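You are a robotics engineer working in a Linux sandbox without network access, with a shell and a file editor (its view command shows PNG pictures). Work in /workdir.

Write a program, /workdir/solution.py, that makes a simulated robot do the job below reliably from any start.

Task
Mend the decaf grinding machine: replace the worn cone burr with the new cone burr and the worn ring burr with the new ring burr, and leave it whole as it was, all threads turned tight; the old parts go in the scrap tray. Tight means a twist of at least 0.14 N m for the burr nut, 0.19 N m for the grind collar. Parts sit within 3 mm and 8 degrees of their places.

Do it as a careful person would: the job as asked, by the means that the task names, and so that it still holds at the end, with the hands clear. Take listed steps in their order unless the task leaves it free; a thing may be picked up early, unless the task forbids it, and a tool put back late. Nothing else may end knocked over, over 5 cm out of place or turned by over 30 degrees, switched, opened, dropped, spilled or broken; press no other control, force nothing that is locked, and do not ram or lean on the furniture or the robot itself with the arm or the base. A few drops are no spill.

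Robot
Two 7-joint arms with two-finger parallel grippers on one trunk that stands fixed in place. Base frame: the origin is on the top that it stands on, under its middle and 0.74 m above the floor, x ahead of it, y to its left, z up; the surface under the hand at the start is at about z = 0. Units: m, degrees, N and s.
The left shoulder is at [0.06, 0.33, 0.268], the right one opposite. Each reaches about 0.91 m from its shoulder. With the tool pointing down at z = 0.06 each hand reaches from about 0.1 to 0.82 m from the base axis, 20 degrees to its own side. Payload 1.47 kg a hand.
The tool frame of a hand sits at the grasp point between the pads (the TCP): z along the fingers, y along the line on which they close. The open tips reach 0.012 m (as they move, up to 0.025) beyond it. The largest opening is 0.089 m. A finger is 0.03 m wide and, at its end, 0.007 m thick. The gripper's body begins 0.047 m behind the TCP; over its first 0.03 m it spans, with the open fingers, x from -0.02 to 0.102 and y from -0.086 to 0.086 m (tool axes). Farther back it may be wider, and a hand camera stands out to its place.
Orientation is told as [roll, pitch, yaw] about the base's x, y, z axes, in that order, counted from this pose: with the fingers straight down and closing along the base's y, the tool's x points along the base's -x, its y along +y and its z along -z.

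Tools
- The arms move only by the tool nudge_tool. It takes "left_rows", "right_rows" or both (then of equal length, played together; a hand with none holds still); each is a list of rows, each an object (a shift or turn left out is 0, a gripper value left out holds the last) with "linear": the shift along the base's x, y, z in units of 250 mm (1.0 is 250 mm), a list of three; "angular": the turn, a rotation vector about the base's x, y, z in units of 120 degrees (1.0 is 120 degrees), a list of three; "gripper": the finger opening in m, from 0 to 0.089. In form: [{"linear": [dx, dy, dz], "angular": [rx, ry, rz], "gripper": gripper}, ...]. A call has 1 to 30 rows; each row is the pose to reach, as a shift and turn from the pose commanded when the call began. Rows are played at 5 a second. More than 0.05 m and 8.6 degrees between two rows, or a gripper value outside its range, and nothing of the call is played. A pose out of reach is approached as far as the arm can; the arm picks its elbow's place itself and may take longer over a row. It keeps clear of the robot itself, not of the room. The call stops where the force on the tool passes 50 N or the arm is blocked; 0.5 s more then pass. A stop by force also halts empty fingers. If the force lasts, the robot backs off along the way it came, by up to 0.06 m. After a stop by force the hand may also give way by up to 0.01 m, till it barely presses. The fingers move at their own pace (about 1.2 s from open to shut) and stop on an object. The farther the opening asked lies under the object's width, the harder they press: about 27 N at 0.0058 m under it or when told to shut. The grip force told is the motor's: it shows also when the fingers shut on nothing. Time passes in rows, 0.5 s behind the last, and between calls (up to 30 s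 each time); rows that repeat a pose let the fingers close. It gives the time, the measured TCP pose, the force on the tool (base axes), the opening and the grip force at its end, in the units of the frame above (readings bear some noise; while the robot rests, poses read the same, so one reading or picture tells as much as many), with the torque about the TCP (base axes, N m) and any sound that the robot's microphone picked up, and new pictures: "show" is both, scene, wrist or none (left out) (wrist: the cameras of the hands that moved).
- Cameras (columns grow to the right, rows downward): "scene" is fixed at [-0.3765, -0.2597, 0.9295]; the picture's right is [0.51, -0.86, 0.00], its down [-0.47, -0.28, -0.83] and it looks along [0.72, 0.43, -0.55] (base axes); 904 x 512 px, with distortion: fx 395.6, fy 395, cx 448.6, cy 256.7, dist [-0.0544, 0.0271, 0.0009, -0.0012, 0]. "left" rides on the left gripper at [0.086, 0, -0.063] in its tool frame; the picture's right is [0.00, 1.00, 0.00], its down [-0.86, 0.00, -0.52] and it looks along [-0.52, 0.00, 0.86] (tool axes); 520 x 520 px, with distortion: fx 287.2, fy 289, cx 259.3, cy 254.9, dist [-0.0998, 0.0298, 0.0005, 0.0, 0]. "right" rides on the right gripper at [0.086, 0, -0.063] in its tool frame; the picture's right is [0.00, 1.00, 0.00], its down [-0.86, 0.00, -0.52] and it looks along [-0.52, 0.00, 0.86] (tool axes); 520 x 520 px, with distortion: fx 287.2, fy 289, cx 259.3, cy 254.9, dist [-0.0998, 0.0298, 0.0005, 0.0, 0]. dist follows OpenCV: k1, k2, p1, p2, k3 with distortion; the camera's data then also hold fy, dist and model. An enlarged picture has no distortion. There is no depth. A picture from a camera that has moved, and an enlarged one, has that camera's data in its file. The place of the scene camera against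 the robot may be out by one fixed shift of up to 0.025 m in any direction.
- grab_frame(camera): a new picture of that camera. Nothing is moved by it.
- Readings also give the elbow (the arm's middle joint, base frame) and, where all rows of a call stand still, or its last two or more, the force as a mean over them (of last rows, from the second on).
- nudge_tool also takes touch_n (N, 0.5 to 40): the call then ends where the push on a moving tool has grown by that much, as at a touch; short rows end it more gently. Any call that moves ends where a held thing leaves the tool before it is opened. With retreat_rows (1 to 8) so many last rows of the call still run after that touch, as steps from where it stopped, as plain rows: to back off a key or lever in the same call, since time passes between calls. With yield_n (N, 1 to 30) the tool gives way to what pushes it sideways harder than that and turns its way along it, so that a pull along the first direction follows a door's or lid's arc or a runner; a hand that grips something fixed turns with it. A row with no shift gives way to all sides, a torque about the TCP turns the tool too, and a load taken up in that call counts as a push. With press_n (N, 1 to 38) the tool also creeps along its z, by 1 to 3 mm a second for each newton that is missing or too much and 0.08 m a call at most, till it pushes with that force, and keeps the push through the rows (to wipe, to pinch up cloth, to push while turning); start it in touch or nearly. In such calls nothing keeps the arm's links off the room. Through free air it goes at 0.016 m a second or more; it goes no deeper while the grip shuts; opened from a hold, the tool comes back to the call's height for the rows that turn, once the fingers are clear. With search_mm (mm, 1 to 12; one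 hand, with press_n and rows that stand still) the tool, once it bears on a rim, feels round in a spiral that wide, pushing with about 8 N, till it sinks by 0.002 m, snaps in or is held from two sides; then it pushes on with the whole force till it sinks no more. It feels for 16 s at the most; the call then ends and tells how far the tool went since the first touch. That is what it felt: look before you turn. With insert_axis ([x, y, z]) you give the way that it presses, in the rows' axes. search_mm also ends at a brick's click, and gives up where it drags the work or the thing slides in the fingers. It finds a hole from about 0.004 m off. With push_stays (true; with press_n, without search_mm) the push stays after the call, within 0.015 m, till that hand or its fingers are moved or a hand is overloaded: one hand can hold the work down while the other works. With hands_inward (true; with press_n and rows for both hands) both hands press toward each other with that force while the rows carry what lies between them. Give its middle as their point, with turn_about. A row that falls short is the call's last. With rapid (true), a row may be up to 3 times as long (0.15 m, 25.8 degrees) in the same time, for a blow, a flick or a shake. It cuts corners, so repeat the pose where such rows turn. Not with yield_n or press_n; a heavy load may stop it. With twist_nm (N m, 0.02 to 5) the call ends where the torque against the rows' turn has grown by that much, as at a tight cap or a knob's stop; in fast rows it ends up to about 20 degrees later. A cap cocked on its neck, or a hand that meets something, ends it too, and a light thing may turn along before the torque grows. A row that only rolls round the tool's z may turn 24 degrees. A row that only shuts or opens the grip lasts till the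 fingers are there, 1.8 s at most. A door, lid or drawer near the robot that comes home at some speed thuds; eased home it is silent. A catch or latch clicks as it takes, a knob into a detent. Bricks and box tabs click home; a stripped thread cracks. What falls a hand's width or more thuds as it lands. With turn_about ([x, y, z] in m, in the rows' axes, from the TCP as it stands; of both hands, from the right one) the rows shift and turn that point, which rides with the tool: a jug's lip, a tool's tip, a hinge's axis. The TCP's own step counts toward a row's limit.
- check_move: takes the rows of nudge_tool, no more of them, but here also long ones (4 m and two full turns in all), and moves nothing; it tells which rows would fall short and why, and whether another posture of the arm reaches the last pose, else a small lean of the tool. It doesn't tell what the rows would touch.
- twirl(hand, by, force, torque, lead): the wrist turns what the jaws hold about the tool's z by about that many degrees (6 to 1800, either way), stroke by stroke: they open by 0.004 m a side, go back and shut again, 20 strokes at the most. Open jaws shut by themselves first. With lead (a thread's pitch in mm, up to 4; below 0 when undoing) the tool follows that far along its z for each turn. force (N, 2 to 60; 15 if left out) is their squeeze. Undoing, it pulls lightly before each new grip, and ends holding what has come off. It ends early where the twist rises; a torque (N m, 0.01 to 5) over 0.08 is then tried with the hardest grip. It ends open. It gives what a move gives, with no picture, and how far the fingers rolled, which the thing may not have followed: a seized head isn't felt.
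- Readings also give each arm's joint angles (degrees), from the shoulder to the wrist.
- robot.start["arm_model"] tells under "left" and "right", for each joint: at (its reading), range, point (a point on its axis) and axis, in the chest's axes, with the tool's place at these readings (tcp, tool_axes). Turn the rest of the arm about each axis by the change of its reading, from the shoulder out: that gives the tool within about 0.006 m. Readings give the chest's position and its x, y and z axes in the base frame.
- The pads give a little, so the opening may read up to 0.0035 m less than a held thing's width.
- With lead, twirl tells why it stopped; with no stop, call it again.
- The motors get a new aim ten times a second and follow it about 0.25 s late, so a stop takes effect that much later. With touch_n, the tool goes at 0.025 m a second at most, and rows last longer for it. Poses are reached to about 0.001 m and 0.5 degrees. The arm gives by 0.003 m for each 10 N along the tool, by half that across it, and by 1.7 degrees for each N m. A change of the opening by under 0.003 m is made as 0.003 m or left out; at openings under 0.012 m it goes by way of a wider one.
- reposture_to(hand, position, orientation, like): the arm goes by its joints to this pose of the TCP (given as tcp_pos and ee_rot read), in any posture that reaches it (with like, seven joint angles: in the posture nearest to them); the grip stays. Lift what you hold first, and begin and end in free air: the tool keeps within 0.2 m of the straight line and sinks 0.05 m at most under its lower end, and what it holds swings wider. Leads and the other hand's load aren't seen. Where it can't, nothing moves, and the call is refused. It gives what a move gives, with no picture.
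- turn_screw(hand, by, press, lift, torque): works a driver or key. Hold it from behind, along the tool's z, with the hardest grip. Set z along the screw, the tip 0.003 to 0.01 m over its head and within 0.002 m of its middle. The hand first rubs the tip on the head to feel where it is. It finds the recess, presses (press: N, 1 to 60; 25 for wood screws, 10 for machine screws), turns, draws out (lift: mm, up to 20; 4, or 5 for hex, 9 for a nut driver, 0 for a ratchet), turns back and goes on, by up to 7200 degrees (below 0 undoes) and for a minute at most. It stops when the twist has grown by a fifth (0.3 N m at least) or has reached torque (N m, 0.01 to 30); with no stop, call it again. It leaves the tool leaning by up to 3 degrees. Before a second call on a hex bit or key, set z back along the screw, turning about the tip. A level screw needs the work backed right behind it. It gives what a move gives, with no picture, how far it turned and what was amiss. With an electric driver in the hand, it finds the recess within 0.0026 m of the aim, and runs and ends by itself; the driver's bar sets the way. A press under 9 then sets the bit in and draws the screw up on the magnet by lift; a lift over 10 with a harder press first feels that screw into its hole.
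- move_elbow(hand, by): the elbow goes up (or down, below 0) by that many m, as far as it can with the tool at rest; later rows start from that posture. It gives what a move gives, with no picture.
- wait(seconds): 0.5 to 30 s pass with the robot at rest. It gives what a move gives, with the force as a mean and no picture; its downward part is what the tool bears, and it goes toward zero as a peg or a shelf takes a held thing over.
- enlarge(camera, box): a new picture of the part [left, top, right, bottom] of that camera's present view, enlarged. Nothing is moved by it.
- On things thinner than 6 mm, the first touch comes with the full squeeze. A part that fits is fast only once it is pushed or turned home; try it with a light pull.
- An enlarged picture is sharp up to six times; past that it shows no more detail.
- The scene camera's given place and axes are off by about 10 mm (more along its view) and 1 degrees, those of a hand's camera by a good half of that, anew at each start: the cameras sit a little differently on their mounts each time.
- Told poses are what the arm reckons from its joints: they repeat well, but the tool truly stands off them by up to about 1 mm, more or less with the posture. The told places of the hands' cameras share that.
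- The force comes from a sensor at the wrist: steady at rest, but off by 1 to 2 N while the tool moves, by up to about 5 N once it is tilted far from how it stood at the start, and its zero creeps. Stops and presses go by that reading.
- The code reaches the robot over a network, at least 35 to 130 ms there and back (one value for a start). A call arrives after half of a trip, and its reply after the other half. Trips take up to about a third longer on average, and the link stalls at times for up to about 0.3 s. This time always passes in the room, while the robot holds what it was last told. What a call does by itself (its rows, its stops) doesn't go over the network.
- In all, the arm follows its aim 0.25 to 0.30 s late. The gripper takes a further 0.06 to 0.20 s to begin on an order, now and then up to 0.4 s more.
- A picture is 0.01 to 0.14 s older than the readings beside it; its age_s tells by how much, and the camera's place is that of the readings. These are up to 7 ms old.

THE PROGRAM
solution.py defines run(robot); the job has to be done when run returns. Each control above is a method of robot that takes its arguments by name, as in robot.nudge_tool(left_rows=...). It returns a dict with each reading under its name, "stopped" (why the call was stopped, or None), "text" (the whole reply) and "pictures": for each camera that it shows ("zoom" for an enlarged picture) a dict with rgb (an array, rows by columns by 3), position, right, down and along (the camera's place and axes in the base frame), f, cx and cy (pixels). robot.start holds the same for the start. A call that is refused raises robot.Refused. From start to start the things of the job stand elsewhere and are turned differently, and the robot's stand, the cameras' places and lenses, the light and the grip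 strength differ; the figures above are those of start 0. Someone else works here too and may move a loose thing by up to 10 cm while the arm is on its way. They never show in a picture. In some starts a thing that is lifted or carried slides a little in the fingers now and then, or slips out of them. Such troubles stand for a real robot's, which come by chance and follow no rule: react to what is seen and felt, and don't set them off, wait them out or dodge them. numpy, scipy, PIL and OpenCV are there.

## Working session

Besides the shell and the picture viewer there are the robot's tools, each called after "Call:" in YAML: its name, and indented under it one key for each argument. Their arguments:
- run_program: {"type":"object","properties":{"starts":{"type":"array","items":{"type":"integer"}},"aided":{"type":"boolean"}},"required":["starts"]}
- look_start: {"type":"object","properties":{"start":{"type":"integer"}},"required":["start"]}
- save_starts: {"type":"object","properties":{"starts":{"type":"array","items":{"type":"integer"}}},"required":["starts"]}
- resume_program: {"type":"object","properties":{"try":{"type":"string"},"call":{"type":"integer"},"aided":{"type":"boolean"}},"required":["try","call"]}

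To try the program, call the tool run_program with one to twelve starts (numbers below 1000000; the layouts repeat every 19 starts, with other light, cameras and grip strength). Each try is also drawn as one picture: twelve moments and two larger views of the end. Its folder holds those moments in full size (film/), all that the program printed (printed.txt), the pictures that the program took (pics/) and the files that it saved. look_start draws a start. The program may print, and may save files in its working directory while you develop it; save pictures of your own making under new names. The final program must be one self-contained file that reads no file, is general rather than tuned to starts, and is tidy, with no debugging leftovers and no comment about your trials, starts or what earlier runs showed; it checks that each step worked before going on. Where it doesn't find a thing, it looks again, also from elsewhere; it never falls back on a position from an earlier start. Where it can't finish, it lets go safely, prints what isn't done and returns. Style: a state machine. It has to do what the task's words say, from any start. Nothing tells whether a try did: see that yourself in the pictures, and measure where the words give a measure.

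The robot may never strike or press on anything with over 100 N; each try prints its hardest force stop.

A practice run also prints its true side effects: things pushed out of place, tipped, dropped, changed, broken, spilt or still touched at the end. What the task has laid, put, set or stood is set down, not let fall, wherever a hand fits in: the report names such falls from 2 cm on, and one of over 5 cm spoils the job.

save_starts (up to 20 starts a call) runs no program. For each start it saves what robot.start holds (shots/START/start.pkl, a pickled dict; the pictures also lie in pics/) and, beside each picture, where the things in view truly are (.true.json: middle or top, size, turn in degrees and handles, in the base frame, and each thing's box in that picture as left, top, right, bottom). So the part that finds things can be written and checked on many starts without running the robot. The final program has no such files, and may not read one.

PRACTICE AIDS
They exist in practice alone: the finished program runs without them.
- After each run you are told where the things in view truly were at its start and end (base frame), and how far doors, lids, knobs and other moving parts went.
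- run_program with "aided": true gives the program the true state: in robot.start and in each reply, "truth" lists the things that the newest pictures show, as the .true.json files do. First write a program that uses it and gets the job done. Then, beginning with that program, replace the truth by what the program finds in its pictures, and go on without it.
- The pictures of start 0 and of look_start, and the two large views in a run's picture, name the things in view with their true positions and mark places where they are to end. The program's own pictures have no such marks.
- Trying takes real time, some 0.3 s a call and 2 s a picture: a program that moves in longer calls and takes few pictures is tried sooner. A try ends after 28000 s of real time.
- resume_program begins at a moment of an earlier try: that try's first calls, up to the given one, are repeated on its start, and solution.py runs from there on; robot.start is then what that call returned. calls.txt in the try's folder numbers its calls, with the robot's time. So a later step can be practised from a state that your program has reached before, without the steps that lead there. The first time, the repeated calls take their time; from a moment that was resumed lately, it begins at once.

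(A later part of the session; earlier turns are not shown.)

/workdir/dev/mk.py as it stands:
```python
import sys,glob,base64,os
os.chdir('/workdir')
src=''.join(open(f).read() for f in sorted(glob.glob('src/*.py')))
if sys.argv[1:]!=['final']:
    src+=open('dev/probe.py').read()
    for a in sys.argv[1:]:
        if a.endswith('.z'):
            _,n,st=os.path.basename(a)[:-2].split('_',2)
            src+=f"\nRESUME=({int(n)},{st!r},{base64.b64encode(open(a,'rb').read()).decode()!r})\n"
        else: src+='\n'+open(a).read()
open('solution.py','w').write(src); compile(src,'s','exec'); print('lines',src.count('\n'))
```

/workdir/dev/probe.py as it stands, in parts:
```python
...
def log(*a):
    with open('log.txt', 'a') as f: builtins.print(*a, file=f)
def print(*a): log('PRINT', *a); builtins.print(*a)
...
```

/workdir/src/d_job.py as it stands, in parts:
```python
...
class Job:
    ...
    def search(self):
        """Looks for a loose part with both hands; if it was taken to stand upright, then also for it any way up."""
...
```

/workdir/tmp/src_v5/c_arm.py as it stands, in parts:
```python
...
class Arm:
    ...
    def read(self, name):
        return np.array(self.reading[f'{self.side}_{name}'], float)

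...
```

```bash
cd /workdir && python3 dev/mk.py && python3 - <<'E'
import glob,re
for d in sorted(glob.glob('runs/040_*'))+sorted(glob.glob('runs/036_*')):
    out={};st=''
    for l in open(d+'/log.txt'):
        if l.startswith('=='): st=l[3:].split(' (')[0]
        if st.startswith('screw') and 'twist_nm' in l and 'torque' in l: out.setdefault(st[6:],[]).append(re.search(r'Tz=(\S+)',l)[1])
    print(d[5:],out)
E
```

```text
lines 1651
040_start18 {'burr nut': ['0.03', '-0.09'], 'grind collar': ['-0.22', '-0.26']}
040_start33 {'burr nut': ['-0.04', '-0.12'], 'grind collar': ['0.05', '-0.34']}
040_start43 {'burr nut': ['-0.01', '-0.02'], 'grind collar': ['-0.26', '-0.32']}
040_start45 {'burr nut': ['0.04', '-0.07'], 'grind collar': ['-0.32', '-0.3']}
036_start43 {}
036_start44 {'burr nut': ['0.15', '0.02'], 'grind collar': ['-0.28', '-0.35']}
036_start45 {'burr nut': ['0.0', '-0.06'], 'grind collar': ['-0.28', '-0.3']}
036_start46 {'burr nut': ['-0.01', '-0.13'], 'grind collar': ['-0.3', '-0.36']}
036_start47 {'burr nut': ['0.0', '-0.14'], 'grind collar': ['-0.28', '-0.31']}
036_start48 {'burr nut': ['0.0', '-0.14'], 'grind collar': ['-0.18', '-0.34']}
036_start49 {'burr nut': ['-0.15', '0.05', '0.01'], 'grind collar': ['-0.3', '-0.27']}
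036_start50 {'burr nut': ['-0.01', '-0.1'], 'grind collar': ['-0.12', '-0.28']}
036_start51 {'burr nut': ['0.07', '-0.13'], 'grind collar': ['-0.27', '-0.3']}
036_start52 {'burr nut': ['0.01', '-0.08'], 'grind collar': ['-0.2', '-0.33']}
```

Call:
run_program:
  starts: [61,60]
  aided: true

```text
start 61: the program ran to its end; ended at 851 s after 499 calls; force stops 0; side effects: none; picture: runs/055_start61/film.png
truly, at the start (base frame, m): decaf grinder middle [0.219, 0.095, 0.087], turned -126.0 degrees; new cone burr middle [0.301, 0.458, 0.018], turned -90.0 degrees; new ring burr middle [0.301, 0.39, 0.017], turned -90.0 degrees; dose hopper middle [0.236, 0.082, 0.197], turned -126.0 degrees; hopper lid middle [0.236, 0.082, 0.233], turned -126.0 degrees; catch cup middle [0.183, 0.121, 0.042], turned -126.0 degrees; grind collar middle [0.236, 0.082, 0.161], turned -126.0 degrees; burr scrap tray top [0.301, -0.242, 0.006], turned -104.0 degrees; burr change leaflet middle [0.58, -0.051, 0.293], turned -88.0 degrees; spares tray middle [0.301, 0.42, 0.008], turned -90.0 degrees
truly, at the end (base frame, m): decaf grinder middle [0.219, 0.094, 0.087], turned -126.0 degrees; new cone burr middle [0.237, 0.081, 0.152], turned -87.0 degrees; new ring burr middle [0.237, 0.081, 0.151], turned -88.0 degrees; dose hopper middle [0.237, 0.081, 0.197], turned 48.0 degrees; hopper lid middle [0.237, 0.081, 0.233], turned 48.0 degrees; catch cup middle [0.185, 0.119, 0.042], turned -126.0 degrees; grind collar middle [0.237, 0.081, 0.161], turned -61.0 degrees; worn cone burr middle [0.321, -0.21, 0.018], turned -32.0 degrees; worn ring burr middle [0.297, -0.262, 0.017], turned -101.0 degrees; burr scrap tray top [0.301, -0.242, 0.006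], turned -104.0 degrees; red napkin middle [0.264, -0.483, 0.018], its own corners [[0.197, -0.4, 0.005], [0.176, -0.56, 0.005], [0.356, -0.544, 0.005], [0.324, -0.399, 0.005]], 33% lying open; orange t-shirt middle [0.313, 0.654, 0.036], its own corners (two of the hem, then the upper outer ends) [[0.258, 0.572, 0.006], [0.25, 0.738, 0.013], [0.287, 0.705, 0.015], [0.309, 0.623, 0.005]], the middle of its top edge [0.322, 0.714, 0.009], 19% lying open; linen basket middle [0.266, -0.485, 0.018], turned -90.0 degrees; spares tray middle [0.301, 0.42, 0.008], turned -90.0 degrees; laundry basket middle [0.306, 0.648, 0.023], turned -90.0 degrees
The grinder has its new burrs and is whole again.

start 60: the program ran to its end; ended at 1074 s after 610 calls; force stops 0; side effects: none; picture: runs/055_start60/film.png
truly, at the start (base frame, m): decaf grinder middle [0.212, 0.159, 0.087], turned -96.0 degrees; new cone burr middle [0.301, 0.408, 0.018], turned -90.0 degrees; new ring burr middle [0.301, 0.34, 0.017], turned -90.0 degrees; dose hopper middle [0.234, 0.157, 0.197], turned -96.0 degrees; hopper lid middle [0.234, 0.157, 0.233], turned -96.0 degrees; catch cup middle [0.168, 0.163, 0.042], turned -96.0 degrees; grind collar middle [0.234, 0.157, 0.161], turned -96.0 degrees; burr scrap tray top [0.304, -0.335, 0.006], turned -95.0 degrees; burr change leaflet middle [0.564, -0.177, 0.293], turned -95.0 degrees
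truly, at the end (base frame, m): decaf grinder middle [0.212, 0.159, 0.087], turned -96.0 degrees; new cone burr middle [0.234, 0.157, 0.152], turned -111.0 degrees; dose hopper middle [0.234, 0.156, 0.197], turned 176.0 degrees; hopper lid middle [0.234, 0.157, 0.233], turned 176.0 degrees; catch cup middle [0.168, 0.163, 0.042], turned -96.0 degrees; burr nut middle [0.234, 0.157, 0.172], turned 21.0 degrees; grind collar middle [0.234, 0.157, 0.161], turned -56.0 degrees; worn cone burr middle [0.294, -0.372, 0.018], turned -7.0 degrees; worn ring burr middle [0.31, -0.315, 0.017], turned 28.0 degrees; burr scrap tray top [0.304, -0.335, 0.006], turned -95.0 degrees; orange t-shirt middle [0.313, 0.604, 0.036], its own corners (two of the hem, then the upper outer ends) [[0.258, 0.522, 0.006], [0.249, 0.688, 0.013], [0.286, 0.655, 0.015], [0.309, 0.573, 0.005]], the middle of its top edge [0.322, 0.664, 0.009], 19% lying open; red napkin middle [0.264, -0.533, 0.018], its own corners [[0.197, -0.449, 0.005], [0.176, -0.61, 0.005], [0.356, -0.593, 0.005], [0.324, -0.449, 0.005]], 33% lying open; linen basket middle [0.266, -0.535, 0.018], turned -90.0 degrees; laundry basket middle [0.306, 0.598, 0.023], turned -90.0 degrees; spares tray middle [0.301, 0.37, 0.008], turned -90.0 degrees
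The burr nut has slipped out of the fingers.
The grinder has its new burrs and is whole again.
```

```bash
cd /workdir && cp tmp/final_v5.py solution.py && for s in 61 60; do grep -E '^==|^!!' runs/055_start$s/log.txt | sed -E 's/== //; s/ \(after call ([0-9]+).*/@\1/; s/ burr//; s/grind //' | tr '\n' ';'; echo; done
```

```text
survey @0;find_spares @44;grasp hopper@60;loosen hopper@68;lift hopper@69;set_down hopper@71;grasp collar@86;loosen collar@95;lift collar@114;set_down collar@116;grasp worn ring@131;loosen worn ring@140;lift worn ring@141;set_down worn ring@143;grasp nut@158;loosen nut@167;lift nut@211;set_down nut@213;grasp worn cone@231;loosen worn cone@239;lift worn cone@240;set_down worn cone@242;pick_up new cone@259;lift new cone@268;insert new cone@270;let_go new cone@285;pick_up nut@291;lift nut@301;insert nut@303;screw nut@339;let_go nut@381;pick_up new ring@388;lift new ring@398;insert new ring@400;let_go new ring@408;pick_up collar@414;lift collar@424;insert collar@426;screw collar@434;let_go collar@459;pick_up hopper@466;lift hopper@476;insert hopper@478;let_go hopper@492;finish hopper@497;
survey @0;find_spares @45;grasp hopper@61;loosen hopper@69;lift hopper@70;set_down hopper@72;grasp collar@89;loosen collar@97;lift collar@128;set_down collar@130;grasp worn ring@148;loosen worn ring@156;lift worn ring@157;set_down worn ring@159;grasp nut@174;loosen nut@183;lift nut@239;set_down nut@241;grasp worn cone@259;loosen worn cone@267;lift worn cone@268;set_down worn cone@270;pick_up new cone@285;lift new cone@294;insert new cone@296;let_go new cone@305;pick_up nut@311;lift nut@321;!! Dropped ;recover nut@322;search nut@323;pick_up nut@330;lift nut@335;set_down nut@336;pick_up nut@350;lift nut@355;turn_over nut@356;set_down nut@367;pick_up nut@381;lift nut@393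;set_down nut@394;pick_up nut@411;lift nut@421;insert nut@423;screw nut@431;let_go nut@484;pick_up new ring@490;lift new ring@500;insert new ring@502;let_go new ring@510;pick_up collar@516;search collar@520;pick_up collar@528;lift collar@539;insert collar@541;screw collar@549;let_go collar@578;pick_up hopper@583;lift hopper@593;insert hopper@595;let_go hopper@603;finish hopper@608;
```

```bash
cd /workdir && grep -B9 '== let_go burr nut' runs/040_start43/log.txt | cut -c1-260; grep '== let_go grind' runs/040_start43/log.txt; cat > solution.py <<'E'
def run(robot):
    def yaw(r):
        return [t['yaw'] for t in r.get('truth') or [] if t['name'] in ('burr nut', 'grind collar')]
    print(yaw(robot.grab_frame(camera='right')))
    out = []
    for k in range(40):
        r = robot.nudge_tool(right_rows=[{'angular': [0, 0, 0.6 / 120]}] * 2)
        out.append(f"{r['right_ee_rot'][2]}:{r['right_wrist_torque'][2]}")
    print(' '.join(out))
    print(yaw(robot.grab_frame(camera='right')))
E
```

```text
  #323 523s mv r {'twist_nm': 0.22000000000000003} p=270.6,-17.0,191.0 r=0.0,-0.4,155.9 F=-4.0,-0.3,0.9 Tz=0.0 g=19.7 J=24,-18,30,139,11,57,71 
  #324 524s mv r  p=271.6,-17.2,191.3 r=0.0,-0.4,155.9 F=-0.3,0.4,-0.1 Tz=0.0 g=31.7 J=24,-18,30,139,11,57,71 
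  #325 527s mv r  p=271.4,-17.2,191.2 r=-0.2,-0.2,-34.1 F=-0.2,0.3,0.2 Tz=0.0 g=31.7 J=46,-15,10,139,3,56,-92 
  #326 528s mv r  p=271.3,-17.3,191.2 r=-0.2,-0.2,-34.1 F=-0.9,-0.8,0.3 Tz=0.02 g=20.4 J=46,-15,10,139,3,56,-92 
  #327 532s mv r {'twist_nm': 0.22000000000000003} p=270.9,-17.0,190.8 r=-0.1,-0.1,-124.8 F=0.1,1.4,0.3 Tz=-0.01 g=20.4 J=34,-16,21,139,7,56,-5 stopped in row 17 (right hand): the torque grew by the amount asked
  #328 534s mv r  p=270.9,-17.1,190.7 r=-0.1,-0.1,-124.4 F=-0.3,0.5,0.1 Tz=0.01 g=31.7 J=34,-16,21,139,7,56,-5 
  #329 535s mv r  p=270.5,-17.5,190.7 r=0.0,-0.1,-33.6 F=-0.3,0.4,0.0 Tz=0.01 g=31.7 J=46,-16,10,139,3,56,-93 
  #330 537s mv r  p=270.7,-17.2,190.9 r=0.1,-0.1,-33.6 F=0.3,1.2,0.3 Tz=0.07 g=20.4 J=46,-16,10,139,3,56,-93 
  #331 540s mv r {'twist_nm': 0.22000000000000003} p=270.9,-17.6,190.7 r=0.0,-0.1,-72.8 F=-0.5,0.5,0.1 Tz=-0.02 g=19.7 J=40,-16,15,139,5,56,-55 stopped in row 9 (right hand): the torque grew by the amount asked
== let_go burr nut (after call 331, 540s)
== let_go grind collar (after call 408, 677s)
```

Call:
resume_program:
  try: "040_start43"
  call: 331
  aided: true

```text
start 43: the program ran to its end; ended at 581 s after 42 calls; force stops 0; side effects: burr nut is still touched; picture: runs/056_start43/film.png
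truly, at the start (base frame, m): decaf grinder middle [0.249, -0.013, 0.087], turned -103.0 degrees; new cone burr middle [0.301, 0.308, 0.018], turned -90.0 degrees; new ring burr middle [0.301, 0.24, 0.017], turned -90.0 degrees; dose hopper middle [0.271, -0.017, 0.197], turned -103.0 degrees; hopper lid middle [0.271, -0.017, 0.233], turned -103.0 degrees; catch cup middle [0.206, -0.003, 0.042], turned -103.0 degrees; grind collar middle [0.271, -0.017, 0.161], turned -103.0 degrees; burr scrap tray top [0.302, -0.333, 0.006], turned -124.0 degrees; burr change leaflet middle [0.599, -0.283, 0.293], turned -90.0 degrees; spares tray middle [0.301, 0.27, 0.008], turned -90.0 degrees
truly, at the end (base frame, m): decaf grinder middle [0.249, -0.013, 0.087], turned -103.0 degrees; new cone burr middle [0.271, -0.017, 0.152], turned -86.0 degrees; new ring burr middle [0.301, 0.24, 0.017], turned -90.0 degrees; dose hopper middle [0.24, -0.176, 0.03], turned -177.0 degrees; hopper lid middle [0.24, -0.176, 0.066], turned -177.0 degrees; catch cup middle [0.206, -0.003, 0.042], turned -103.0 degrees; burr nut middle [0.271, -0.017, 0.172], turned -73.0 degrees; grind collar middle [0.311, 0.111, 0.018], turned -169.0 degrees; worn cone burr middle [0.331, -0.309, 0.018], turned 83.0 degrees; worn ring burr middle [0.292, -0.353, 0.017], turned 53.0 degrees; burr scrap tray top [0.302, -0.333, 0.006], turned -124.0 degrees; spares tray middle [0.301, 0.27, 0.008], turned -90.0 degrees; scrap tray middle [0.302, -0.333, 0.013], turned -124.0 degrees; orange t-shirt middle [0.313, 0.504, 0.036], its own corners (two of the hem, then the upper outer ends) [[0.258, 0.422, 0.006], [0.249, 0.588, 0.013], [0.286, 0.555, 0.015], [0.309, 0.473, 0.005]], the middle of its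 top edge [0.322, 0.564, 0.009], 19% lying open; laundry basket middle [0.306, 0.498, 0.023], turned -90.0 degrees; burr change leaflet middle [0.599, -0.283, 0.293], turned -90.0 degrees
[-94.0, -169.0]
-71.9:-0.06 -71.5:-0.08 -71.0:-0.13 -70.2:-0.19 -69.9:-0.12 -69.1:-0.18 -68.8:-0.23 -68.1:-0.18 -67.4:-0.2 -66.7:-0.17 -66.4:-0.19 -65.6:-0.16 -64.8:-0.15 -64.4:-0.16 -63.6:-0.15 -63.1:-0.15 -62.6:-0.1 -61.6:-0.1 -61.3:-0.09 -60.7:-0.07 -60.2:-0.09 -59.3:-0.05 -58.9:-0.06 -58.3:-0.05 -57.6:-0.04 -56.9:-0.01 -56.4:-0.06 -55.8:-0.02 -55.2:-0.03 -54.5:-0.02 -54.1:-0.02 -53.4:-0.03 -52.7:0.0 -52.3:-0.02 -51.6:-0.01 -50.9:-0.01 -50.4:-0.01 -49.7:-0.01 -49.2:-0.01 -48.6:-0.02
[-73.0, -169.0]
```

```bash
cd /workdir && cp solution.py dev/x_break.py && cp tmp/final_v5.py solution.py
```

```text
(no output)
```

```bash
cd /workdir && python3 - <<'E'
import glob,re
rows=[]
for d in sorted(glob.glob('runs/03[1-6]_*')+glob.glob('runs/040_*')+glob.glob('runs/055_*')):
    try: L=open(d+'/log.txt').read().split('\n')
    except: continue
    st='';cur={}
    for i,l in enumerate(L):
        if l.startswith('=='): st=l[3:].split(' (')[0]
        if st.startswith('screw') and 'twist_nm' in l and 'torque' in l:
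            g=lambda l:float(re.search(r'Tz=(\S+)',l)[1]); y=lambda l:float(re.search(r' r=\S+,(\S+) F',l)[1])
            cur.setdefault(st[6:],[]).append((g(L[i-1]),g(l),round((y(L[i-1])-y(l))%360),re.search(r'#(\d+)',l)[1]))
    for k,v in cur.items(): rows.append((k,max(b for b,*_ in v[-2:]),d[5:],v[-2:]))
for k in ('burr nut','grind collar'):
    r=sorted(x for x in rows if x[0]==k); print(k,len(r))
    for x in r[:5]: print('  ',x[1:])
    print('  by last reading',[(x[2],x[3][-1]) for x in sorted(r,key=lambda x:x[3][-1][1])[::max(1,len(r)//5)]])
E
```

```text
burr nut 23
   (0.0, '035_start40', [(-0.02, -0.19, 11, '376'), (0.0, -0.12, 13, '380')])
   (0.0, '036_start44', [(0.0, 0.15, 114, '342'), (-0.01, 0.02, 23, '346')])
   (0.0, '036_start48', [(0.0, 0.0, 104, '355'), (-0.05, -0.14, 8, '359')])
   (0.01, '035_start36', [(0.01, -0.05, 90, '381'), (0.0, -0.05, 2, '385')])
   (0.01, '035_start39', [(0.0, -0.05, 159, '565'), (0.01, 0.11, 25, '569')])
  by last reading [('036_start48', (-0.05, -0.14, 8, '359')), ('036_start46', (-0.02, -0.13, 13, '454')), ('040_start33', (0.01, -0.12, 16, '355')), ('036_start52', (-0.09, -0.08, 5, '335')), ('035_start36', (0.0, -0.05, 2, '385')), ('036_start49', (0.04, 0.01, 1, '450'))]
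grind collar 22
   (-0.03, '055_start60', [(-0.03, -0.32, 140, '574'), (-0.03, -0.36, 8, '578')])
   (-0.02, '035_start42', [(-0.04, -0.3, 64, '526'), (-0.02, -0.35, 2, '530')])
   (-0.01, '036_start44', [(-0.01, -0.28, 70, '420'), (-0.01, -0.35, 5, '424')])
   (-0.01, '036_start46', [(-0.03, -0.3, 64, '526'), (-0.01, -0.36, 3, '530')])
   (-0.01, '036_start49', [(-0.01, -0.3, 89, '533'), (-0.02, -0.27, 2, '537')])
  by last reading [('055_start60', (-0.03, -0.36, 8, '578')), ('040_start33', (-0.01, -0.34, 3, '455')), ('055_start61', (-0.03, -0.32, 5, '459')), ('036_start47', (0.01, -0.31, 4, '419')), ('034_start35', (0.02, -0.29, 3, '420')), ('035_start37', (0.0, -0.13, 2, '490'))]
```

```bash
cd /workdir && sed 's/range(40)/range(22)/' dev/x_break.py > solution.py
```

```text
(no output)
```

Call:
resume_program:
  try: "036_start48"
  call: 359

```text
start 48: the program ran to its end; ended at 615 s after 24 calls; force stops 0; side effects: burr nut is still touched; picture: runs/057_start48/film.png
truly, at the start (base frame, m): decaf grinder middle [0.218, -0.076, 0.087], turned -124.0 degrees; new cone burr middle [0.251, 0.358, 0.018], turned -90.0 degrees; new ring burr middle [0.251, 0.29, 0.017], turned -90.0 degrees; dose hopper middle [0.236, -0.088, 0.197], turned -124.0 degrees; hopper lid middle [0.236, -0.088, 0.233], turned -124.0 degrees; catch cup middle [0.181, -0.051, 0.042], turned -124.0 degrees; grind collar middle [0.236, -0.088, 0.161], turned -124.0 degrees; burr scrap tray top [0.255, -0.376, 0.006], turned -97.0 degrees; burr change leaflet middle [0.548, -0.092, 0.293], turned -93.0 degrees; scrap tray middle [0.255, -0.376, 0.013], turned -97.0 degrees
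truly, at the end (base frame, m): decaf grinder middle [0.218, -0.076, 0.087], turned -124.0 degrees; new cone burr middle [0.236, -0.088, 0.152], turned -95.0 degrees; new ring burr middle [0.251, 0.29, 0.017], turned -90.0 degrees; dose hopper middle [0.216, 0.113, 0.03], turned -47.0 degrees; hopper lid middle [0.216, 0.113, 0.066], turned -47.0 degrees; catch cup middle [0.181, -0.051, 0.042], turned -124.0 degrees; burr nut middle [0.236, -0.088, 0.172], turned -145.0 degrees; grind collar middle [0.12, 0.111, 0.018], turned -127.0 degrees; worn cone burr middle [0.259, -0.412, 0.018], turned 67.0 degrees; worn ring burr middle [0.258, -0.352, 0.017], turned 103.0 degrees; burr scrap tray top [0.255, -0.376, 0.006], turned -97.0 degrees; burr change leaflet middle [0.548, -0.092, 0.293], turned -93.0 degrees; scrap tray middle [0.255, -0.376, 0.013], turned -97.0 degrees; orange t-shirt middle [0.263, 0.554, 0.036], its own corners (two of the hem, then the upper outer ends) [[0.208, 0.472, 0.006], [0.199, 0.638, 0.013], [0.236, 0.605, 0.015], [0.259, 0.523, 0.005]], the middle of its top edge [0.272, 0.614, 0.009], 19% lying open; laundry basket middle [0.256, 0.548, 0.023], turned -90.0 degrees; spares tray middle [0.251, 0.32, 0.008], turned -90.0 degrees
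[]
-43.3:-0.18 -42.5:-0.16 -42.2:-0.18 -41.5:-0.16 -40.8:-0.24 -40.1:-0.16 -39.9:-0.21 -39.2:-0.21 -38.4:-0.14 -37.6:-0.16 -37.4:-0.16 -36.5:-0.13 -36.1:-0.13 -35.3:-0.15 -34.8:-0.16 -34.2:-0.13 -33.3:-0.11 -33.0:-0.12 -32.1:-0.02 -31.8:-0.08 -30.8:-0.01 -30.4:-0.08
[]
```

Call:
resume_program:
  try: "035_start37"
  call: 490

```text
start 37: the program ran to its end; ended at 796 s after 24 calls; force stops 1, the hardest at 50 N; side effects: burr collar is still touched; picture: runs/058_start37/film.png
truly, at the start (base frame, m): decaf grinder middle [0.27, 0.0, 0.087], turned -107.0 degrees; new cone burr middle [0.305, 0.439, 0.018], turned -93.0 degrees; new ring burr middle [0.301, 0.371, 0.017], turned -93.0 degrees; dose hopper middle [0.291, -0.007, 0.197], turned -107.0 degrees; hopper lid middle [0.291, -0.007, 0.233], turned -107.0 degrees; catch cup middle [0.228, 0.012, 0.042], turned -107.0 degrees; grind collar middle [0.291, -0.007, 0.161], turned -107.0 degrees; burr scrap tray top [0.301, -0.215, 0.006], turned -95.0 degrees; burr change leaflet middle [0.581, -0.017, 0.293], turned -96.0 degrees; scrap tray middle [0.301, -0.215, 0.013], turned -95.0 degrees
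truly, at the end (base frame, m): decaf grinder middle [0.27, -0.001, 0.087], turned -107.0 degrees; new cone burr middle [0.291, -0.007, 0.152], turned -108.0 degrees; new ring burr middle [0.291, -0.007, 0.151], turned -89.0 degrees; dose hopper middle [0.264, 0.174, 0.03], turned -11.0 degrees; hopper lid middle [0.265, 0.174, 0.066], turned -12.0 degrees; catch cup middle [0.228, 0.012, 0.042], turned -107.0 degrees; burr nut middle [0.291, -0.007, 0.172], turned -16.0 degrees; grind collar middle [0.291, -0.007, 0.161], turned -58.0 degrees; worn cone burr middle [0.292, -0.184, 0.018], turned -101.0 degrees; worn ring burr middle [0.296, -0.244, 0.029], turned 135.0 degrees; burr scrap tray top [0.3, -0.221, 0.006], turned -93.0 degrees; scrap tray middle [0.3, -0.221, 0.013], turned -93.0 degrees; burr change leaflet middle [0.581, -0.017, 0.293], turned -96.0 degrees; orange t-shirt middle [0.313, 0.654, 0.036], its own corners (two of the hem, then the upper outer ends) [[0.258, 0.572, 0.006], [0.25, 0.738, 0.013], [0.287, 0.705, 0.015], [0.309, 0.623, 0.005]], the middle of its top edge [0.322, 0.714, 0.009], 19% lying open; laundry basket middle [0.306, 0.648, 0.023], turned -90.0 degrees; spares tray middle [0.302, 0.401, 0.008], turned -93.0 degrees
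[]
-36.6:-0.14 -36.3:-0.14 -35.4:-0.11 -35.2:-0.13 -34.8:-0.32 -34.3:-0.35 -33.7:-0.35 -33.0:-0.35 -32.3:-0.27 -31.9:-0.32 -31.0:-0.33 -30.5:-0.31 -30.0:-0.29 -29.6:-0.3 -28.9:-0.3 -28.1:-0.28 -27.6:-0.29 -27.0:-0.28 -26.2:-0.26 -25.7:-0.26 -25.1:-0.25 -24.5:-0.23
[]
```

```bash
cd /workdir && cp tmp/final_v5.py solution.py
```

```text
(no output)
```

```bash
cd /workdir && python3 dev/mk.py final && rm -rf tmp/src_v6 && cp -r src tmp/src_v6 && cp solution.py tmp/final_v6.py && diff tmp/final_v5.py solution.py; awk 'length>120' solution.py | wc -l; grep -nE 'open\(|truth|pickle|imwrite|log\(' solution.py
```

```text
lines 1546
143,144c143,144
<         Part('open hopper', **hopper, height=0.060, rims=((0.0298, 0.060), (0.019, 0.012)), tint=smoke,
<              under=((0.019, 0.060), (0.030, 0.048)),
---
>         Part('open hopper', **hopper, height=0.060, rims=((0.030, 0.060),), tint=smoke,
>              under=((0.030, 0.048), (0.0162, 0.048)),
1059c1059
<         slides = np.arange(-0.003, height - part.hold + tip_reach(part.width) - 0.002, 0.0015)
---
>         slides = np.arange(-0.003, max(height - part.hold + tip_reach(part.width) - 0.002, 0.005), 0.0015)
0
274:        level = np.log(cv2.GaussianBlur(self.sample(xy, z), (0, 0), 0.8) + 4)
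```

Call:
run_program:
  starts: [63,64,65,66,67,68,69,70,71,72]

```text
start 63: the program ran to its end; ended at 777 s after 478 calls; force stops 0; side effects: none; picture: runs/059_start63/film.png
truly, at the start (base frame, m): decaf grinder middle [0.155, 0.068, 0.087], turned -81.0 degrees; new cone burr middle [0.301, 0.408, 0.018], turned -90.0 degrees; new ring burr middle [0.301, 0.34, 0.017], turned -90.0 degrees; dose hopper middle [0.177, 0.071, 0.197], turned -81.0 degrees; hopper lid middle [0.177, 0.071, 0.233], turned -81.0 degrees; catch cup middle [0.111, 0.061, 0.042], turned -81.0 degrees; grind collar middle [0.177, 0.071, 0.161], turned -81.0 degrees; burr scrap tray top [0.303, -0.281, 0.006], turned -79.0 degrees; burr change leaflet middle [0.56, -0.141, 0.293], turned -87.0 degrees
truly, at the end (base frame, m): decaf grinder middle [0.155, 0.068, 0.087], turned -81.0 degrees; new cone burr middle [0.177, 0.071, 0.152], turned -90.0 degrees; new ring burr middle [0.177, 0.072, 0.151], turned -99.0 degrees; dose hopper middle [0.177, 0.072, 0.197], turned -129.0 degrees; hopper lid middle [0.176, 0.072, 0.233], turned -128.0 degrees; catch cup middle [0.111, 0.061, 0.042], turned -81.0 degrees; grind collar middle [0.177, 0.071, 0.161], turned -40.0 degrees; worn cone burr middle [0.315, -0.318, 0.018], turned -63.0 degrees; worn ring burr middle [0.299, -0.261, 0.017], turned -25.0 degrees; burr scrap tray top [0.303, -0.281, 0.006], turned -79.0 degrees; orange t-shirt middle [0.313, 0.604, 0.036], its own corners (two of the hem, then the upper outer ends) [[0.258, 0.522, 0.006], [0.249, 0.688, 0.013], [0.286, 0.655, 0.015], [0.309, 0.573, 0.005]], the middle of its top edge [0.322, 0.664, 0.009], 19% lying open; red napkin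 middle [0.264, -0.533, 0.018], its own corners [[0.197, -0.449, 0.005], [0.176, -0.61, 0.005], [0.356, -0.593, 0.005], [0.324, -0.449, 0.005]], 33% lying open; linen basket middle [0.266, -0.535, 0.018], turned -90.0 degrees; laundry basket middle [0.306, 0.598, 0.023], turned -90.0 degrees; spares tray middle [0.301, 0.37, 0.008], turned -90.0 degrees
The grinder has its new burrs and is whole again.

start 64: the program ran to its end; ended at 985 s after 583 calls; force stops 0; side effects: none; picture: runs/059_start64/film.png
truly, at the start (base frame, m): decaf grinder middle [0.264, 0.095, 0.087], turned -106.0 degrees; new cone burr middle [0.251, 0.358, 0.018], turned -90.0 degrees; new ring burr middle [0.251, 0.29, 0.017], turned -90.0 degrees; dose hopper middle [0.285, 0.089, 0.197], turned -106.0 degrees; hopper lid middle [0.285, 0.089, 0.233], turned -106.0 degrees; catch cup middle [0.222, 0.107, 0.042], turned -106.0 degrees; grind collar middle [0.285, 0.089, 0.161], turned -106.0 degrees; burr scrap tray top [0.255, -0.374, 0.006], turned -98.0 degrees; burr change leaflet middle [0.543, -0.126, 0.293], turned -90.0 degrees; cupping bowl middle [0.73, 0.065, 0.191], turned -90.0 degrees
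truly, at the end (base frame, m): decaf grinder middle [0.265, 0.095, 0.087], turned -106.0 degrees; new cone burr middle [0.286, 0.089, 0.152], turned -101.0 degrees; new ring burr middle [0.286, 0.089, 0.151], turned -76.0 degrees; dose hopper middle [0.286, 0.088, 0.197], turned 88.0 degrees; hopper lid middle [0.286, 0.088, 0.233], turned 86.0 degrees; catch cup middle [0.223, 0.107, 0.042], turned -106.0 degrees; grind collar middle [0.286, 0.089, 0.161], turned -61.0 degrees; worn cone burr middle [0.27, -0.343, 0.018], turned 53.0 degrees; worn ring burr middle [0.251, -0.399, 0.017], turned -37.0 degrees; burr scrap tray top [0.255, -0.374, 0.006], turned -98.0 degrees; orange t-shirt middle [0.263, 0.554, 0.036], its own corners (two of the hem, then the upper outer ends) [[0.208, 0.472, 0.006], [0.199, 0.638, 0.013], [0.236, 0.605, 0.015], [0.259, 0.523, 0.005]], the middle of its top edge [0.272, 0.614, 0.009], 19% lying open; red napkin middle [0.214, -0.583, 0.018], its own corners [[0.147, -0.499, 0.005], [0.126, -0.66, 0.005], [0.306, -0.643, 0.005], [0.274, -0.499, 0.005]], 33% lying open; laundry basket middle [0.256, 0.548, 0.023], turned -90.0 degrees; linen basket middle [0.216, -0.585, 0.018], turned -90.0 degrees; scrap tray middle [0.255, -0.374, 0.013], turned -98.0 degrees
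The grinder has its new burrs and is whole again.

start 65: the program ran to its end; ended at 769 s after 447 calls; force stops 0; side effects: none; picture: runs/059_start65/film.png
truly, at the start (base frame, m): decaf grinder middle [0.191, -0.056, 0.087], turned -73.0 degrees; new cone burr middle [0.304, 0.391, 0.018], turned -93.0 degrees; new ring burr middle [0.3, 0.324, 0.017], turned -93.0 degrees; dose hopper middle [0.212, -0.05, 0.197], turned -73.0 degrees; hopper lid middle [0.212, -0.05, 0.233], turned -73.0 degrees; catch cup middle [0.148, -0.069, 0.042], turned -73.0 degrees; grind collar middle [0.212, -0.05, 0.161], turned -73.0 degrees; burr scrap tray top [0.301, -0.348, 0.006], turned -96.0 degrees; burr change leaflet middle [0.573, -0.099, 0.293], turned -96.0 degrees
truly, at the end (base frame, m): decaf grinder middle [0.191, -0.056, 0.087], turned -73.0 degrees; new cone burr middle [0.212, -0.05, 0.152], turned -91.0 degrees; new ring burr middle [0.211, -0.05, 0.151], turned -104.0 degrees; dose hopper middle [0.211, -0.05, 0.197], turned -9.0 degrees; hopper lid middle [0.211, -0.05, 0.233], turned -9.0 degrees; catch cup middle [0.148, -0.069, 0.042], turned -73.0 degrees; grind collar middle [0.212, -0.05, 0.161], turned -51.0 degrees; worn cone burr middle [0.293, -0.385, 0.018], turned -62.0 degrees; worn ring burr middle [0.305, -0.328, 0.017], turned 140.0 degrees; burr scrap tray top [0.301, -0.348, 0.006], turned -96.0 degrees; orange t-shirt middle [0.313, 0.604, 0.036], its own corners (two of the hem, then the upper outer ends) [[0.258, 0.522, 0.006], [0.249, 0.688, 0.013], [0.286, 0.655, 0.015], [0.309, 0.573, 0.005]], the middle of its top edge [0.322, 0.664, 0.009], 19% lying open; red napkin middle [0.264, -0.533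, 0.018], its own corners [[0.197, -0.449, 0.005], [0.176, -0.61, 0.005], [0.356, -0.593, 0.005], [0.324, -0.449, 0.005]], 33% lying open; linen basket middle [0.266, -0.535, 0.018], turned -90.0 degrees; laundry basket middle [0.306, 0.598, 0.023], turned -90.0 degrees; scrap tray middle [0.301, -0.348, 0.013], turned -96.0 degrees; spares tray middle [0.302, 0.353, 0.008], turned -93.0 degrees
The grinder has its new burrs and is whole again.

start 66: the program ran to its end; ended at 788 s after 464 calls; force stops 0; side effects: none; picture: runs/059_start66/film.png
truly, at the start (base frame, m): decaf grinder middle [0.207, -0.002, 0.087], turned -105.0 degrees; new cone burr middle [0.304, 0.46, 0.018], turned -91.0 degrees; new ring burr middle [0.303, 0.392, 0.017], turned -91.0 degrees; dose hopper middle [0.228, -0.007, 0.197], turned -105.0 degrees; hopper lid middle [0.228, -0.007, 0.233], turned -105.0 degrees; catch cup middle [0.165, 0.009, 0.042], turned -105.0 degrees; grind collar middle [0.228, -0.007, 0.161], turned -105.0 degrees; burr scrap tray top [0.304, -0.222, 0.006], turned -82.0 degrees; burr change leaflet middle [0.563, -0.127, 0.293], turned -88.0 degrees; scrap tray middle [0.304, -0.222, 0.013], turned -82.0 degrees
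truly, at the end (base frame, m): decaf grinder middle [0.207, -0.002, 0.087], turned -105.0 degrees; new cone burr middle [0.228, -0.008, 0.152], turned -81.0 degrees; new ring burr middle [0.229, -0.007, 0.151], turned -99.0 degrees; dose hopper middle [0.228, -0.008, 0.197], turned -42.0 degrees; hopper lid middle [0.228, -0.008, 0.233], turned -42.0 degrees; catch cup middle [0.165, 0.01, 0.042], turned -105.0 degrees; grind collar middle [0.228, -0.007, 0.161], turned -62.0 degrees; worn cone burr middle [0.315, -0.259, 0.018], turned -144.0 degrees; worn ring burr middle [0.299, -0.203, 0.017], turned 180.0 degrees; burr scrap tray top [0.304, -0.222, 0.006], turned -82.0 degrees; red napkin middle [0.264, -0.483, 0.018], its own corners [[0.197, -0.399, 0.005], [0.176, -0.56, 0.005], [0.356, -0.543, 0.005], [0.324, -0.399, 0.005]], 33% lying open; orange t-shirt middle [0.313, 0.654, 0.036], its own corners (two of the hem, then the upper outer ends) [[0.258, 0.572, 0.006], [0.249, 0.738, 0.013], [0.286, 0.705, 0.015], [0.309, 0.623, 0.005]], the middle of its top edge [0.322, 0.714, 0.009], 19% lying open; linen basket middle [0.266, -0.485, 0.018], turned -90.0 degrees; spares tray middle [0.303, 0.422, 0.008], turned -91.0 degrees; laundry basket middle [0.306, 0.648, 0.023], turned -90.0 degrees
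The grinder has its new burrs and is whole again.

start 67: the program ran to its end; ended at 801 s after 455 calls; force stops 0; side effects: none; picture: runs/059_start67/film.png
truly, at the start (base frame, m): decaf grinder middle [0.218, -0.076, 0.087], turned -124.0 degrees; new cone burr middle [0.251, 0.358, 0.018], turned -90.0 degrees; new ring burr middle [0.251, 0.29, 0.017], turned -90.0 degrees; dose hopper middle [0.236, -0.088, 0.197], turned -124.0 degrees; hopper lid middle [0.236, -0.088, 0.233], turned -124.0 degrees; catch cup middle [0.181, -0.051, 0.042], turned -124.0 degrees; grind collar middle [0.236, -0.088, 0.161], turned -124.0 degrees; burr scrap tray top [0.255, -0.376, 0.006], turned -97.0 degrees; burr change leaflet middle [0.548, -0.092, 0.293], turned -93.0 degrees; scrap tray middle [0.255, -0.376, 0.013], turned -97.0 degrees
truly, at the end (base frame, m): decaf grinder middle [0.218, -0.076, 0.087], turned -124.0 degrees; new cone burr middle [0.236, -0.089, 0.152], turned -96.0 degrees; new ring burr middle [0.236, -0.089, 0.151], turned -103.0 degrees; dose hopper middle [0.236, -0.089, 0.197], turned -31.0 degrees; hopper lid middle [0.237, -0.089, 0.233], turned -31.0 degrees; catch cup middle [0.181, -0.052, 0.042], turned -124.0 degrees; grind collar middle [0.236, -0.089, 0.161], turned -73.0 degrees; worn cone burr middle [0.271, -0.342, 0.018], turned -127.0 degrees; worn ring burr middle [0.251, -0.399, 0.017], turned 131.0 degrees; burr scrap tray top [0.255, -0.376, 0.006], turned -97.0 degrees; orange t-shirt middle [0.263, 0.554, 0.036], its own corners (two of the hem, then the upper outer ends) [[0.208, 0.472, 0.006], [0.199, 0.638, 0.013], [0.236, 0.605, 0.015], [0.259, 0.523, 0.005]], the middle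 of its top edge [0.272, 0.614, 0.009], 19% lying open; red napkin middle [0.214, -0.583, 0.018], its own corners [[0.147, -0.499, 0.005], [0.126, -0.66, 0.005], [0.306, -0.643, 0.005], [0.274, -0.499, 0.005]], 33% lying open; laundry basket middle [0.256, 0.548, 0.023], turned -90.0 degrees; linen basket middle [0.216, -0.585, 0.018], turned -90.0 degrees; scrap tray middle [0.255, -0.376, 0.013], turned -97.0 degrees
The grinder has its new burrs and is whole again.

start 68: the program ran to its end; ended at 916 s after 589 calls; force stops 0; side effects: none; picture: runs/059_start68/film.png
truly, at the start (base frame, m): decaf grinder middle [0.131, 0.134, 0.087], turned -111.0 degrees; new cone burr middle [0.301, 0.408, 0.018], turned -90.0 degrees; new ring burr middle [0.301, 0.34, 0.017], turned -90.0 degrees; dose hopper middle [0.151, 0.126, 0.197], turned -111.0 degrees; hopper lid middle [0.151, 0.126, 0.233], turned -111.0 degrees; catch cup middle [0.09, 0.15, 0.042], turned -111.0 degrees; grind collar middle [0.151, 0.126, 0.161], turned -111.0 degrees; burr scrap tray top [0.301, -0.287, 0.006], turned -95.0 degrees; burr change leaflet middle [0.598, -0.107, 0.293], turned -89.0 degrees; orange t-shirt middle [0.313, 0.604, 0.036], its own corners (two of the hem, then the upper outer ends) [[0.258, 0.522, 0.006], [0.249, 0.688, 0.013], [0.286, 0.655, 0.015], [0.309, 0.573, 0.005]], the middle of its top edge [0.322, 0.664, 0.009], 19% lying open; laundry basket middle [0.306, 0.598, 0.023], turned -90.0 degrees
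truly, at the end (base frame, m): decaf grinder middle [0.13, 0.134, 0.087], turned -111.0 degrees; new cone burr middle [0.151, 0.126, 0.152], turned -144.0 degrees; new ring burr middle [0.15, 0.125, 0.151], turned -102.0 degrees; dose hopper middle [0.151, 0.126, 0.197], turned -149.0 degrees; hopper lid middle [0.151, 0.126, 0.233], turned -149.0 degrees; catch cup middle [0.089, 0.15, 0.042], turned -111.0 degrees; grind collar middle [0.151, 0.126, 0.161], turned -69.0 degrees; worn cone burr middle [0.313, -0.25, 0.018], turned -46.0 degrees; worn ring burr middle [0.296, -0.306, 0.017], turned -139.0 degrees; burr scrap tray top [0.301, -0.287, 0.006], turned -95.0 degrees; orange t-shirt middle [0.313, 0.604, 0.036], its own corners (two of the hem, then the upper outer ends) [[0.258, 0.522, 0.006], [0.249, 0.688, 0.013], [0.286, 0.655, 0.015], [0.309, 0.573, 0.005]], the middle of its top edge [0.322, 0.664, 0.009], 19% lying open; red napkin middle [0.264, -0.533, 0.018], its own corners [[0.197, -0.449, 0.005], [0.176, -0.61, 0.005], [0.356, -0.593, 0.005], [0.324, -0.449, 0.005]], 33% lying open; linen basket middle [0.266, -0.535, 0.018], turned -90.0 degrees; laundry basket middle [0.306, 0.598, 0.023], turned -90.0 degrees; spares tray middle [0.3, 0.37, 0.008], turned -90.0 degrees
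The grinder has its new burrs and is whole again.

start 69: the program ran to its end; ended at 783 s after 485 calls; force stops 0; side effects: none; picture: runs/059_start69/film.png
truly, at the start (base frame, m): decaf grinder middle [0.283, 0.23, 0.087], turned -87.0 degrees; new cone burr middle [0.301, 0.458, 0.018], turned -90.0 degrees; new ring burr middle [0.301, 0.39, 0.017], turned -90.0 degrees; dose hopper middle [0.305, 0.231, 0.197], turned -87.0 degrees; hopper lid middle [0.305, 0.23, 0.233], turned -87.0 degrees; catch cup middle [0.239, 0.228, 0.042], turned -87.0 degrees; grind collar middle [0.305, 0.231, 0.161], turned -87.0 degrees; burr scrap tray top [0.304, -0.224, 0.006], turned -96.0 degrees; probe thermometer middle [0.749, -0.357, 0.169], turned -100.0 degrees; bench brush middle [0.75, -0.13, 0.167], turned -82.0 degrees; burr change leaflet middle [0.572, 0.007, 0.293], turned -94.0 degrees; cup of grounds middle [0.87, -0.32, 0.193], turned -90.0 degrees; dosing cup middle [0.81, -0.55, 0.193], turned -90.0 degrees; roasted bean jar middle [0.91, -0.45, 0.21], turned -90.0 degrees; scrap tray middle [0.304, -0.224, 0.013], turned -96.0 degrees
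truly, at the end (base frame, m): decaf grinder middle [0.283, 0.23, 0.087], turned -87.0 degrees; new cone burr middle [0.305, 0.231, 0.152], turned -85.0 degrees; new ring burr middle [0.305, 0.231, 0.151], turned -84.0 degrees; dose hopper middle [0.304, 0.231, 0.197], turned -26.0 degrees; hopper lid middle [0.305, 0.23, 0.233], turned -26.0 degrees; catch cup middle [0.239, 0.228, 0.042], turned -87.0 degrees; grind collar middle [0.305, 0.231, 0.161], turned -100.0 degrees; worn cone burr middle [0.292, -0.259, 0.018], turned -8.0 degrees; worn ring burr middle [0.308, -0.204, 0.017], turned 23.0 degrees; burr scrap tray top [0.304, -0.224, 0.006], turned -96.0 degrees; red napkin middle [0.264, -0.483, 0.018], its own corners [[0.197, -0.4, 0.005], [0.176, -0.56, 0.005], [0.356, -0.544, 0.005], [0.324, -0.399, 0.005]], 33% lying open; orange t-shirt middle [0.313, 0.654, 0.036], its own corners (two of the hem, then the upper outer ends) [[0.258, 0.572, 0.006], [0.25, 0.738, 0.013], [0.287, 0.705, 0.015], [0.309, 0.623, 0.005]], the middle of its top edge [0.322, 0.714, 0.009], 19% lying open; linen basket middle [0.266, -0.485, 0.018], turned -90.0 degrees; spares tray middle [0.301, 0.42, 0.008], turned -90.0 degrees; laundry basket middle [0.306, 0.648, 0.023], turned -90.0 degrees
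The grinder has its new burrs and is whole again.

start 70: the program ran to its end; ended at 748 s after 455 calls; force stops 0; side effects: none; picture: runs/059_start70/film.png
truly, at the start (base frame, m): decaf grinder middle [0.149, -0.046, 0.087], turned -95.0 degrees; new cone burr middle [0.301, 0.408, 0.018], turned -90.0 degrees; new ring burr middle [0.301, 0.34, 0.017], turned -90.0 degrees; dose hopper middle [0.171, -0.048, 0.197], turned -95.0 degrees; hopper lid middle [0.171, -0.048, 0.233], turned -95.0 degrees; catch cup middle [0.105, -0.042, 0.042], turned -95.0 degrees; grind collar middle [0.171, -0.048, 0.161], turned -95.0 degrees; burr scrap tray top [0.301, -0.31, 0.006], turned -90.0 degrees; burr change leaflet middle [0.553, -0.123, 0.293], turned -89.0 degrees
truly, at the end (base frame, m): decaf grinder middle [0.149, -0.046, 0.087], turned -94.0 degrees; new cone burr middle [0.171, -0.048, 0.152], turned -84.0 degrees; new ring burr middle [0.171, -0.048, 0.151], turned -108.0 degrees; dose hopper middle [0.171, -0.047, 0.197], turned 1.0 degrees; hopper lid middle [0.171, -0.048, 0.233], turned 1.0 degrees; catch cup middle [0.105, -0.043, 0.042], turned -94.0 degrees; grind collar middle [0.171, -0.048, 0.161], turned -42.0 degrees; worn cone burr middle [0.289, -0.273, 0.018], turned -87.0 degrees; worn ring burr middle [0.302, -0.33, 0.017], turned 41.0 degrees; burr scrap tray top [0.301, -0.31, 0.006], turned -90.0 degrees; orange t-shirt middle [0.313, 0.604, 0.036], its own corners (two of the hem, then the upper outer ends) [[0.258, 0.522, 0.006], [0.249, 0.688, 0.013], [0.286, 0.655, 0.015], [0.309, 0.573, 0.005]], the middle of its top edge [0.322, 0.664, 0.009], 19% lying open; red napkin middle [0.264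, -0.533, 0.018], its own corners [[0.197, -0.449, 0.005], [0.176, -0.61, 0.005], [0.356, -0.593, 0.005], [0.324, -0.449, 0.005]], 33% lying open; linen basket middle [0.266, -0.535, 0.018], turned -90.0 degrees; laundry basket middle [0.306, 0.598, 0.023], turned -90.0 degrees; spares tray middle [0.301, 0.37, 0.008], turned -90.0 degrees
The grinder has its new burrs and is whole again.

start 71: the program ran to its end; ended at 746 s after 446 calls; force stops 0; side effects: none; picture: runs/059_start71/film.png
truly, at the start (base frame, m): decaf grinder middle [0.2, 0.039, 0.087], turned -140.0 degrees; new cone burr middle [0.253, 0.36, 0.018], turned -90.0 degrees; new ring burr middle [0.253, 0.292, 0.017], turned -90.0 degrees; dose hopper middle [0.214, 0.022, 0.197], turned -140.0 degrees; hopper lid middle [0.214, 0.022, 0.233], turned -140.0 degrees; catch cup middle [0.171, 0.073, 0.042], turned -140.0 degrees; grind collar middle [0.214, 0.022, 0.161], turned -140.0 degrees; burr scrap tray top [0.255, -0.323, 0.006], turned -91.0 degrees; burr change leaflet middle [0.523, -0.245, 0.293], turned -92.0 degrees; cupping bowl middle [0.73, 0.17, 0.191], turned -90.0 degrees; bench brush middle [0.7, -0.23, 0.167], turned -82.0 degrees; cupping bowl middle [0.73, 0.065, 0.191], turned -90.0 degrees; spares tray middle [0.253, 0.322, 0.008], turned -90.0 degrees; scrap tray middle [0.255, -0.323, 0.013], turned -91.0 degrees; cupping bowl middle [0.73, -0.04, 0.191], turned -90.0 degrees
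truly, at the end (base frame, m): decaf grinder middle [0.2, 0.039, 0.087], turned -140.0 degrees; new cone burr middle [0.214, 0.022, 0.152], turned -93.0 degrees; new ring burr middle [0.214, 0.022, 0.151], turned -102.0 degrees; dose hopper middle [0.214, 0.023, 0.197], turned 129.0 degrees; hopper lid middle [0.214, 0.023, 0.233], turned 129.0 degrees; catch cup middle [0.171, 0.073, 0.042], turned -140.0 degrees; grind collar middle [0.214, 0.022, 0.161], turned -90.0 degrees; worn cone burr middle [0.27, -0.358, 0.018], turned 158.0 degrees; worn ring burr middle [0.258, -0.304, 0.017], turned -145.0 degrees; burr scrap tray top [0.255, -0.323, 0.006], turned -91.0 degrees; orange t-shirt middle [0.263, 0.554, 0.036], its own corners (two of the hem, then the upper outer ends) [[0.208, 0.472, 0.006], [0.199, 0.638, 0.013], [0.236, 0.605, 0.015], [0.259, 0.523, 0.005]], the middle of its top edge [0.272, 0.614, 0.009], 19% lying open; red napkin middle [0.214, -0.583, 0.018], its own corners [[0.147, -0.499, 0.005], [0.126, -0.66, 0.005], [0.306, -0.643, 0.005], [0.274, -0.499, 0.005]], 33% lying open; laundry basket middle [0.256, 0.548, 0.023], turned -90.0 degrees; burr change leaflet middle [0.523, -0.245, 0.293], turned -92.0 degrees; linen basket middle [0.216, -0.585, 0.018], turned -90.0 degrees
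The grinder has its new burrs and is whole again.

start 72: the program ran to its end; ended at 777 s after 463 calls; force stops 0; side effects: none; picture: runs/059_start72/film.png
truly, at the start (base frame, m): decaf grinder middle [0.226, 0.047, 0.087], turned -131.0 degrees; new cone burr middle [0.302, 0.401, 0.018], turned -88.0 degrees; new ring burr middle [0.305, 0.333, 0.017], turned -88.0 degrees; dose hopper middle [0.243, 0.033, 0.197], turned -131.0 degrees; hopper lid middle [0.243, 0.033, 0.233], turned -131.0 degrees; catch cup middle [0.193, 0.076, 0.042], turned -131.0 degrees; grind collar middle [0.243, 0.033, 0.161], turned -131.0 degrees; burr scrap tray top [0.301, -0.313, 0.006], turned -92.0 degrees; burr change leaflet middle [0.56, -0.085, 0.293], turned -86.0 degrees
truly, at the end (base frame, m): decaf grinder middle [0.226, 0.047, 0.087], turned -131.0 degrees; new cone burr middle [0.242, 0.033, 0.152], turned -93.0 degrees; new ring burr middle [0.242, 0.033, 0.151], turned -91.0 degrees; dose hopper middle [0.242, 0.033, 0.197], turned 143.0 degrees; hopper lid middle [0.242, 0.033, 0.233], turned 142.0 degrees; catch cup middle [0.193, 0.076, 0.042], turned -131.0 degrees; grind collar middle [0.242, 0.033, 0.161], turned -120.0 degrees; worn cone burr middle [0.293, -0.278, 0.018], turned -174.0 degrees; worn ring burr middle [0.3, -0.337, 0.017], turned -133.0 degrees; burr scrap tray top [0.301, -0.313, 0.006], turned -92.0 degrees; orange t-shirt middle [0.313, 0.604, 0.036], its own corners (two of the hem, then the upper outer ends) [[0.258, 0.522, 0.006], [0.25, 0.688, 0.013], [0.287, 0.655, 0.015], [0.309, 0.573, 0.005]], the middle of its top edge [0.322, 0.664, 0.009], 19% lying open; red napkin middle [0.264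, -0.533, 0.018], its own corners [[0.197, -0.45, 0.005], [0.176, -0.61, 0.005], [0.356, -0.594, 0.005], [0.324, -0.449, 0.005]], 33% lying open; linen basket middle [0.266, -0.535, 0.018], turned -90.0 degrees; laundry basket middle [0.306, 0.598, 0.023], turned -90.0 degrees; spares tray middle [0.303, 0.363, 0.008], turned -88.0 degrees
The grinder has its new burrs and is whole again.
```

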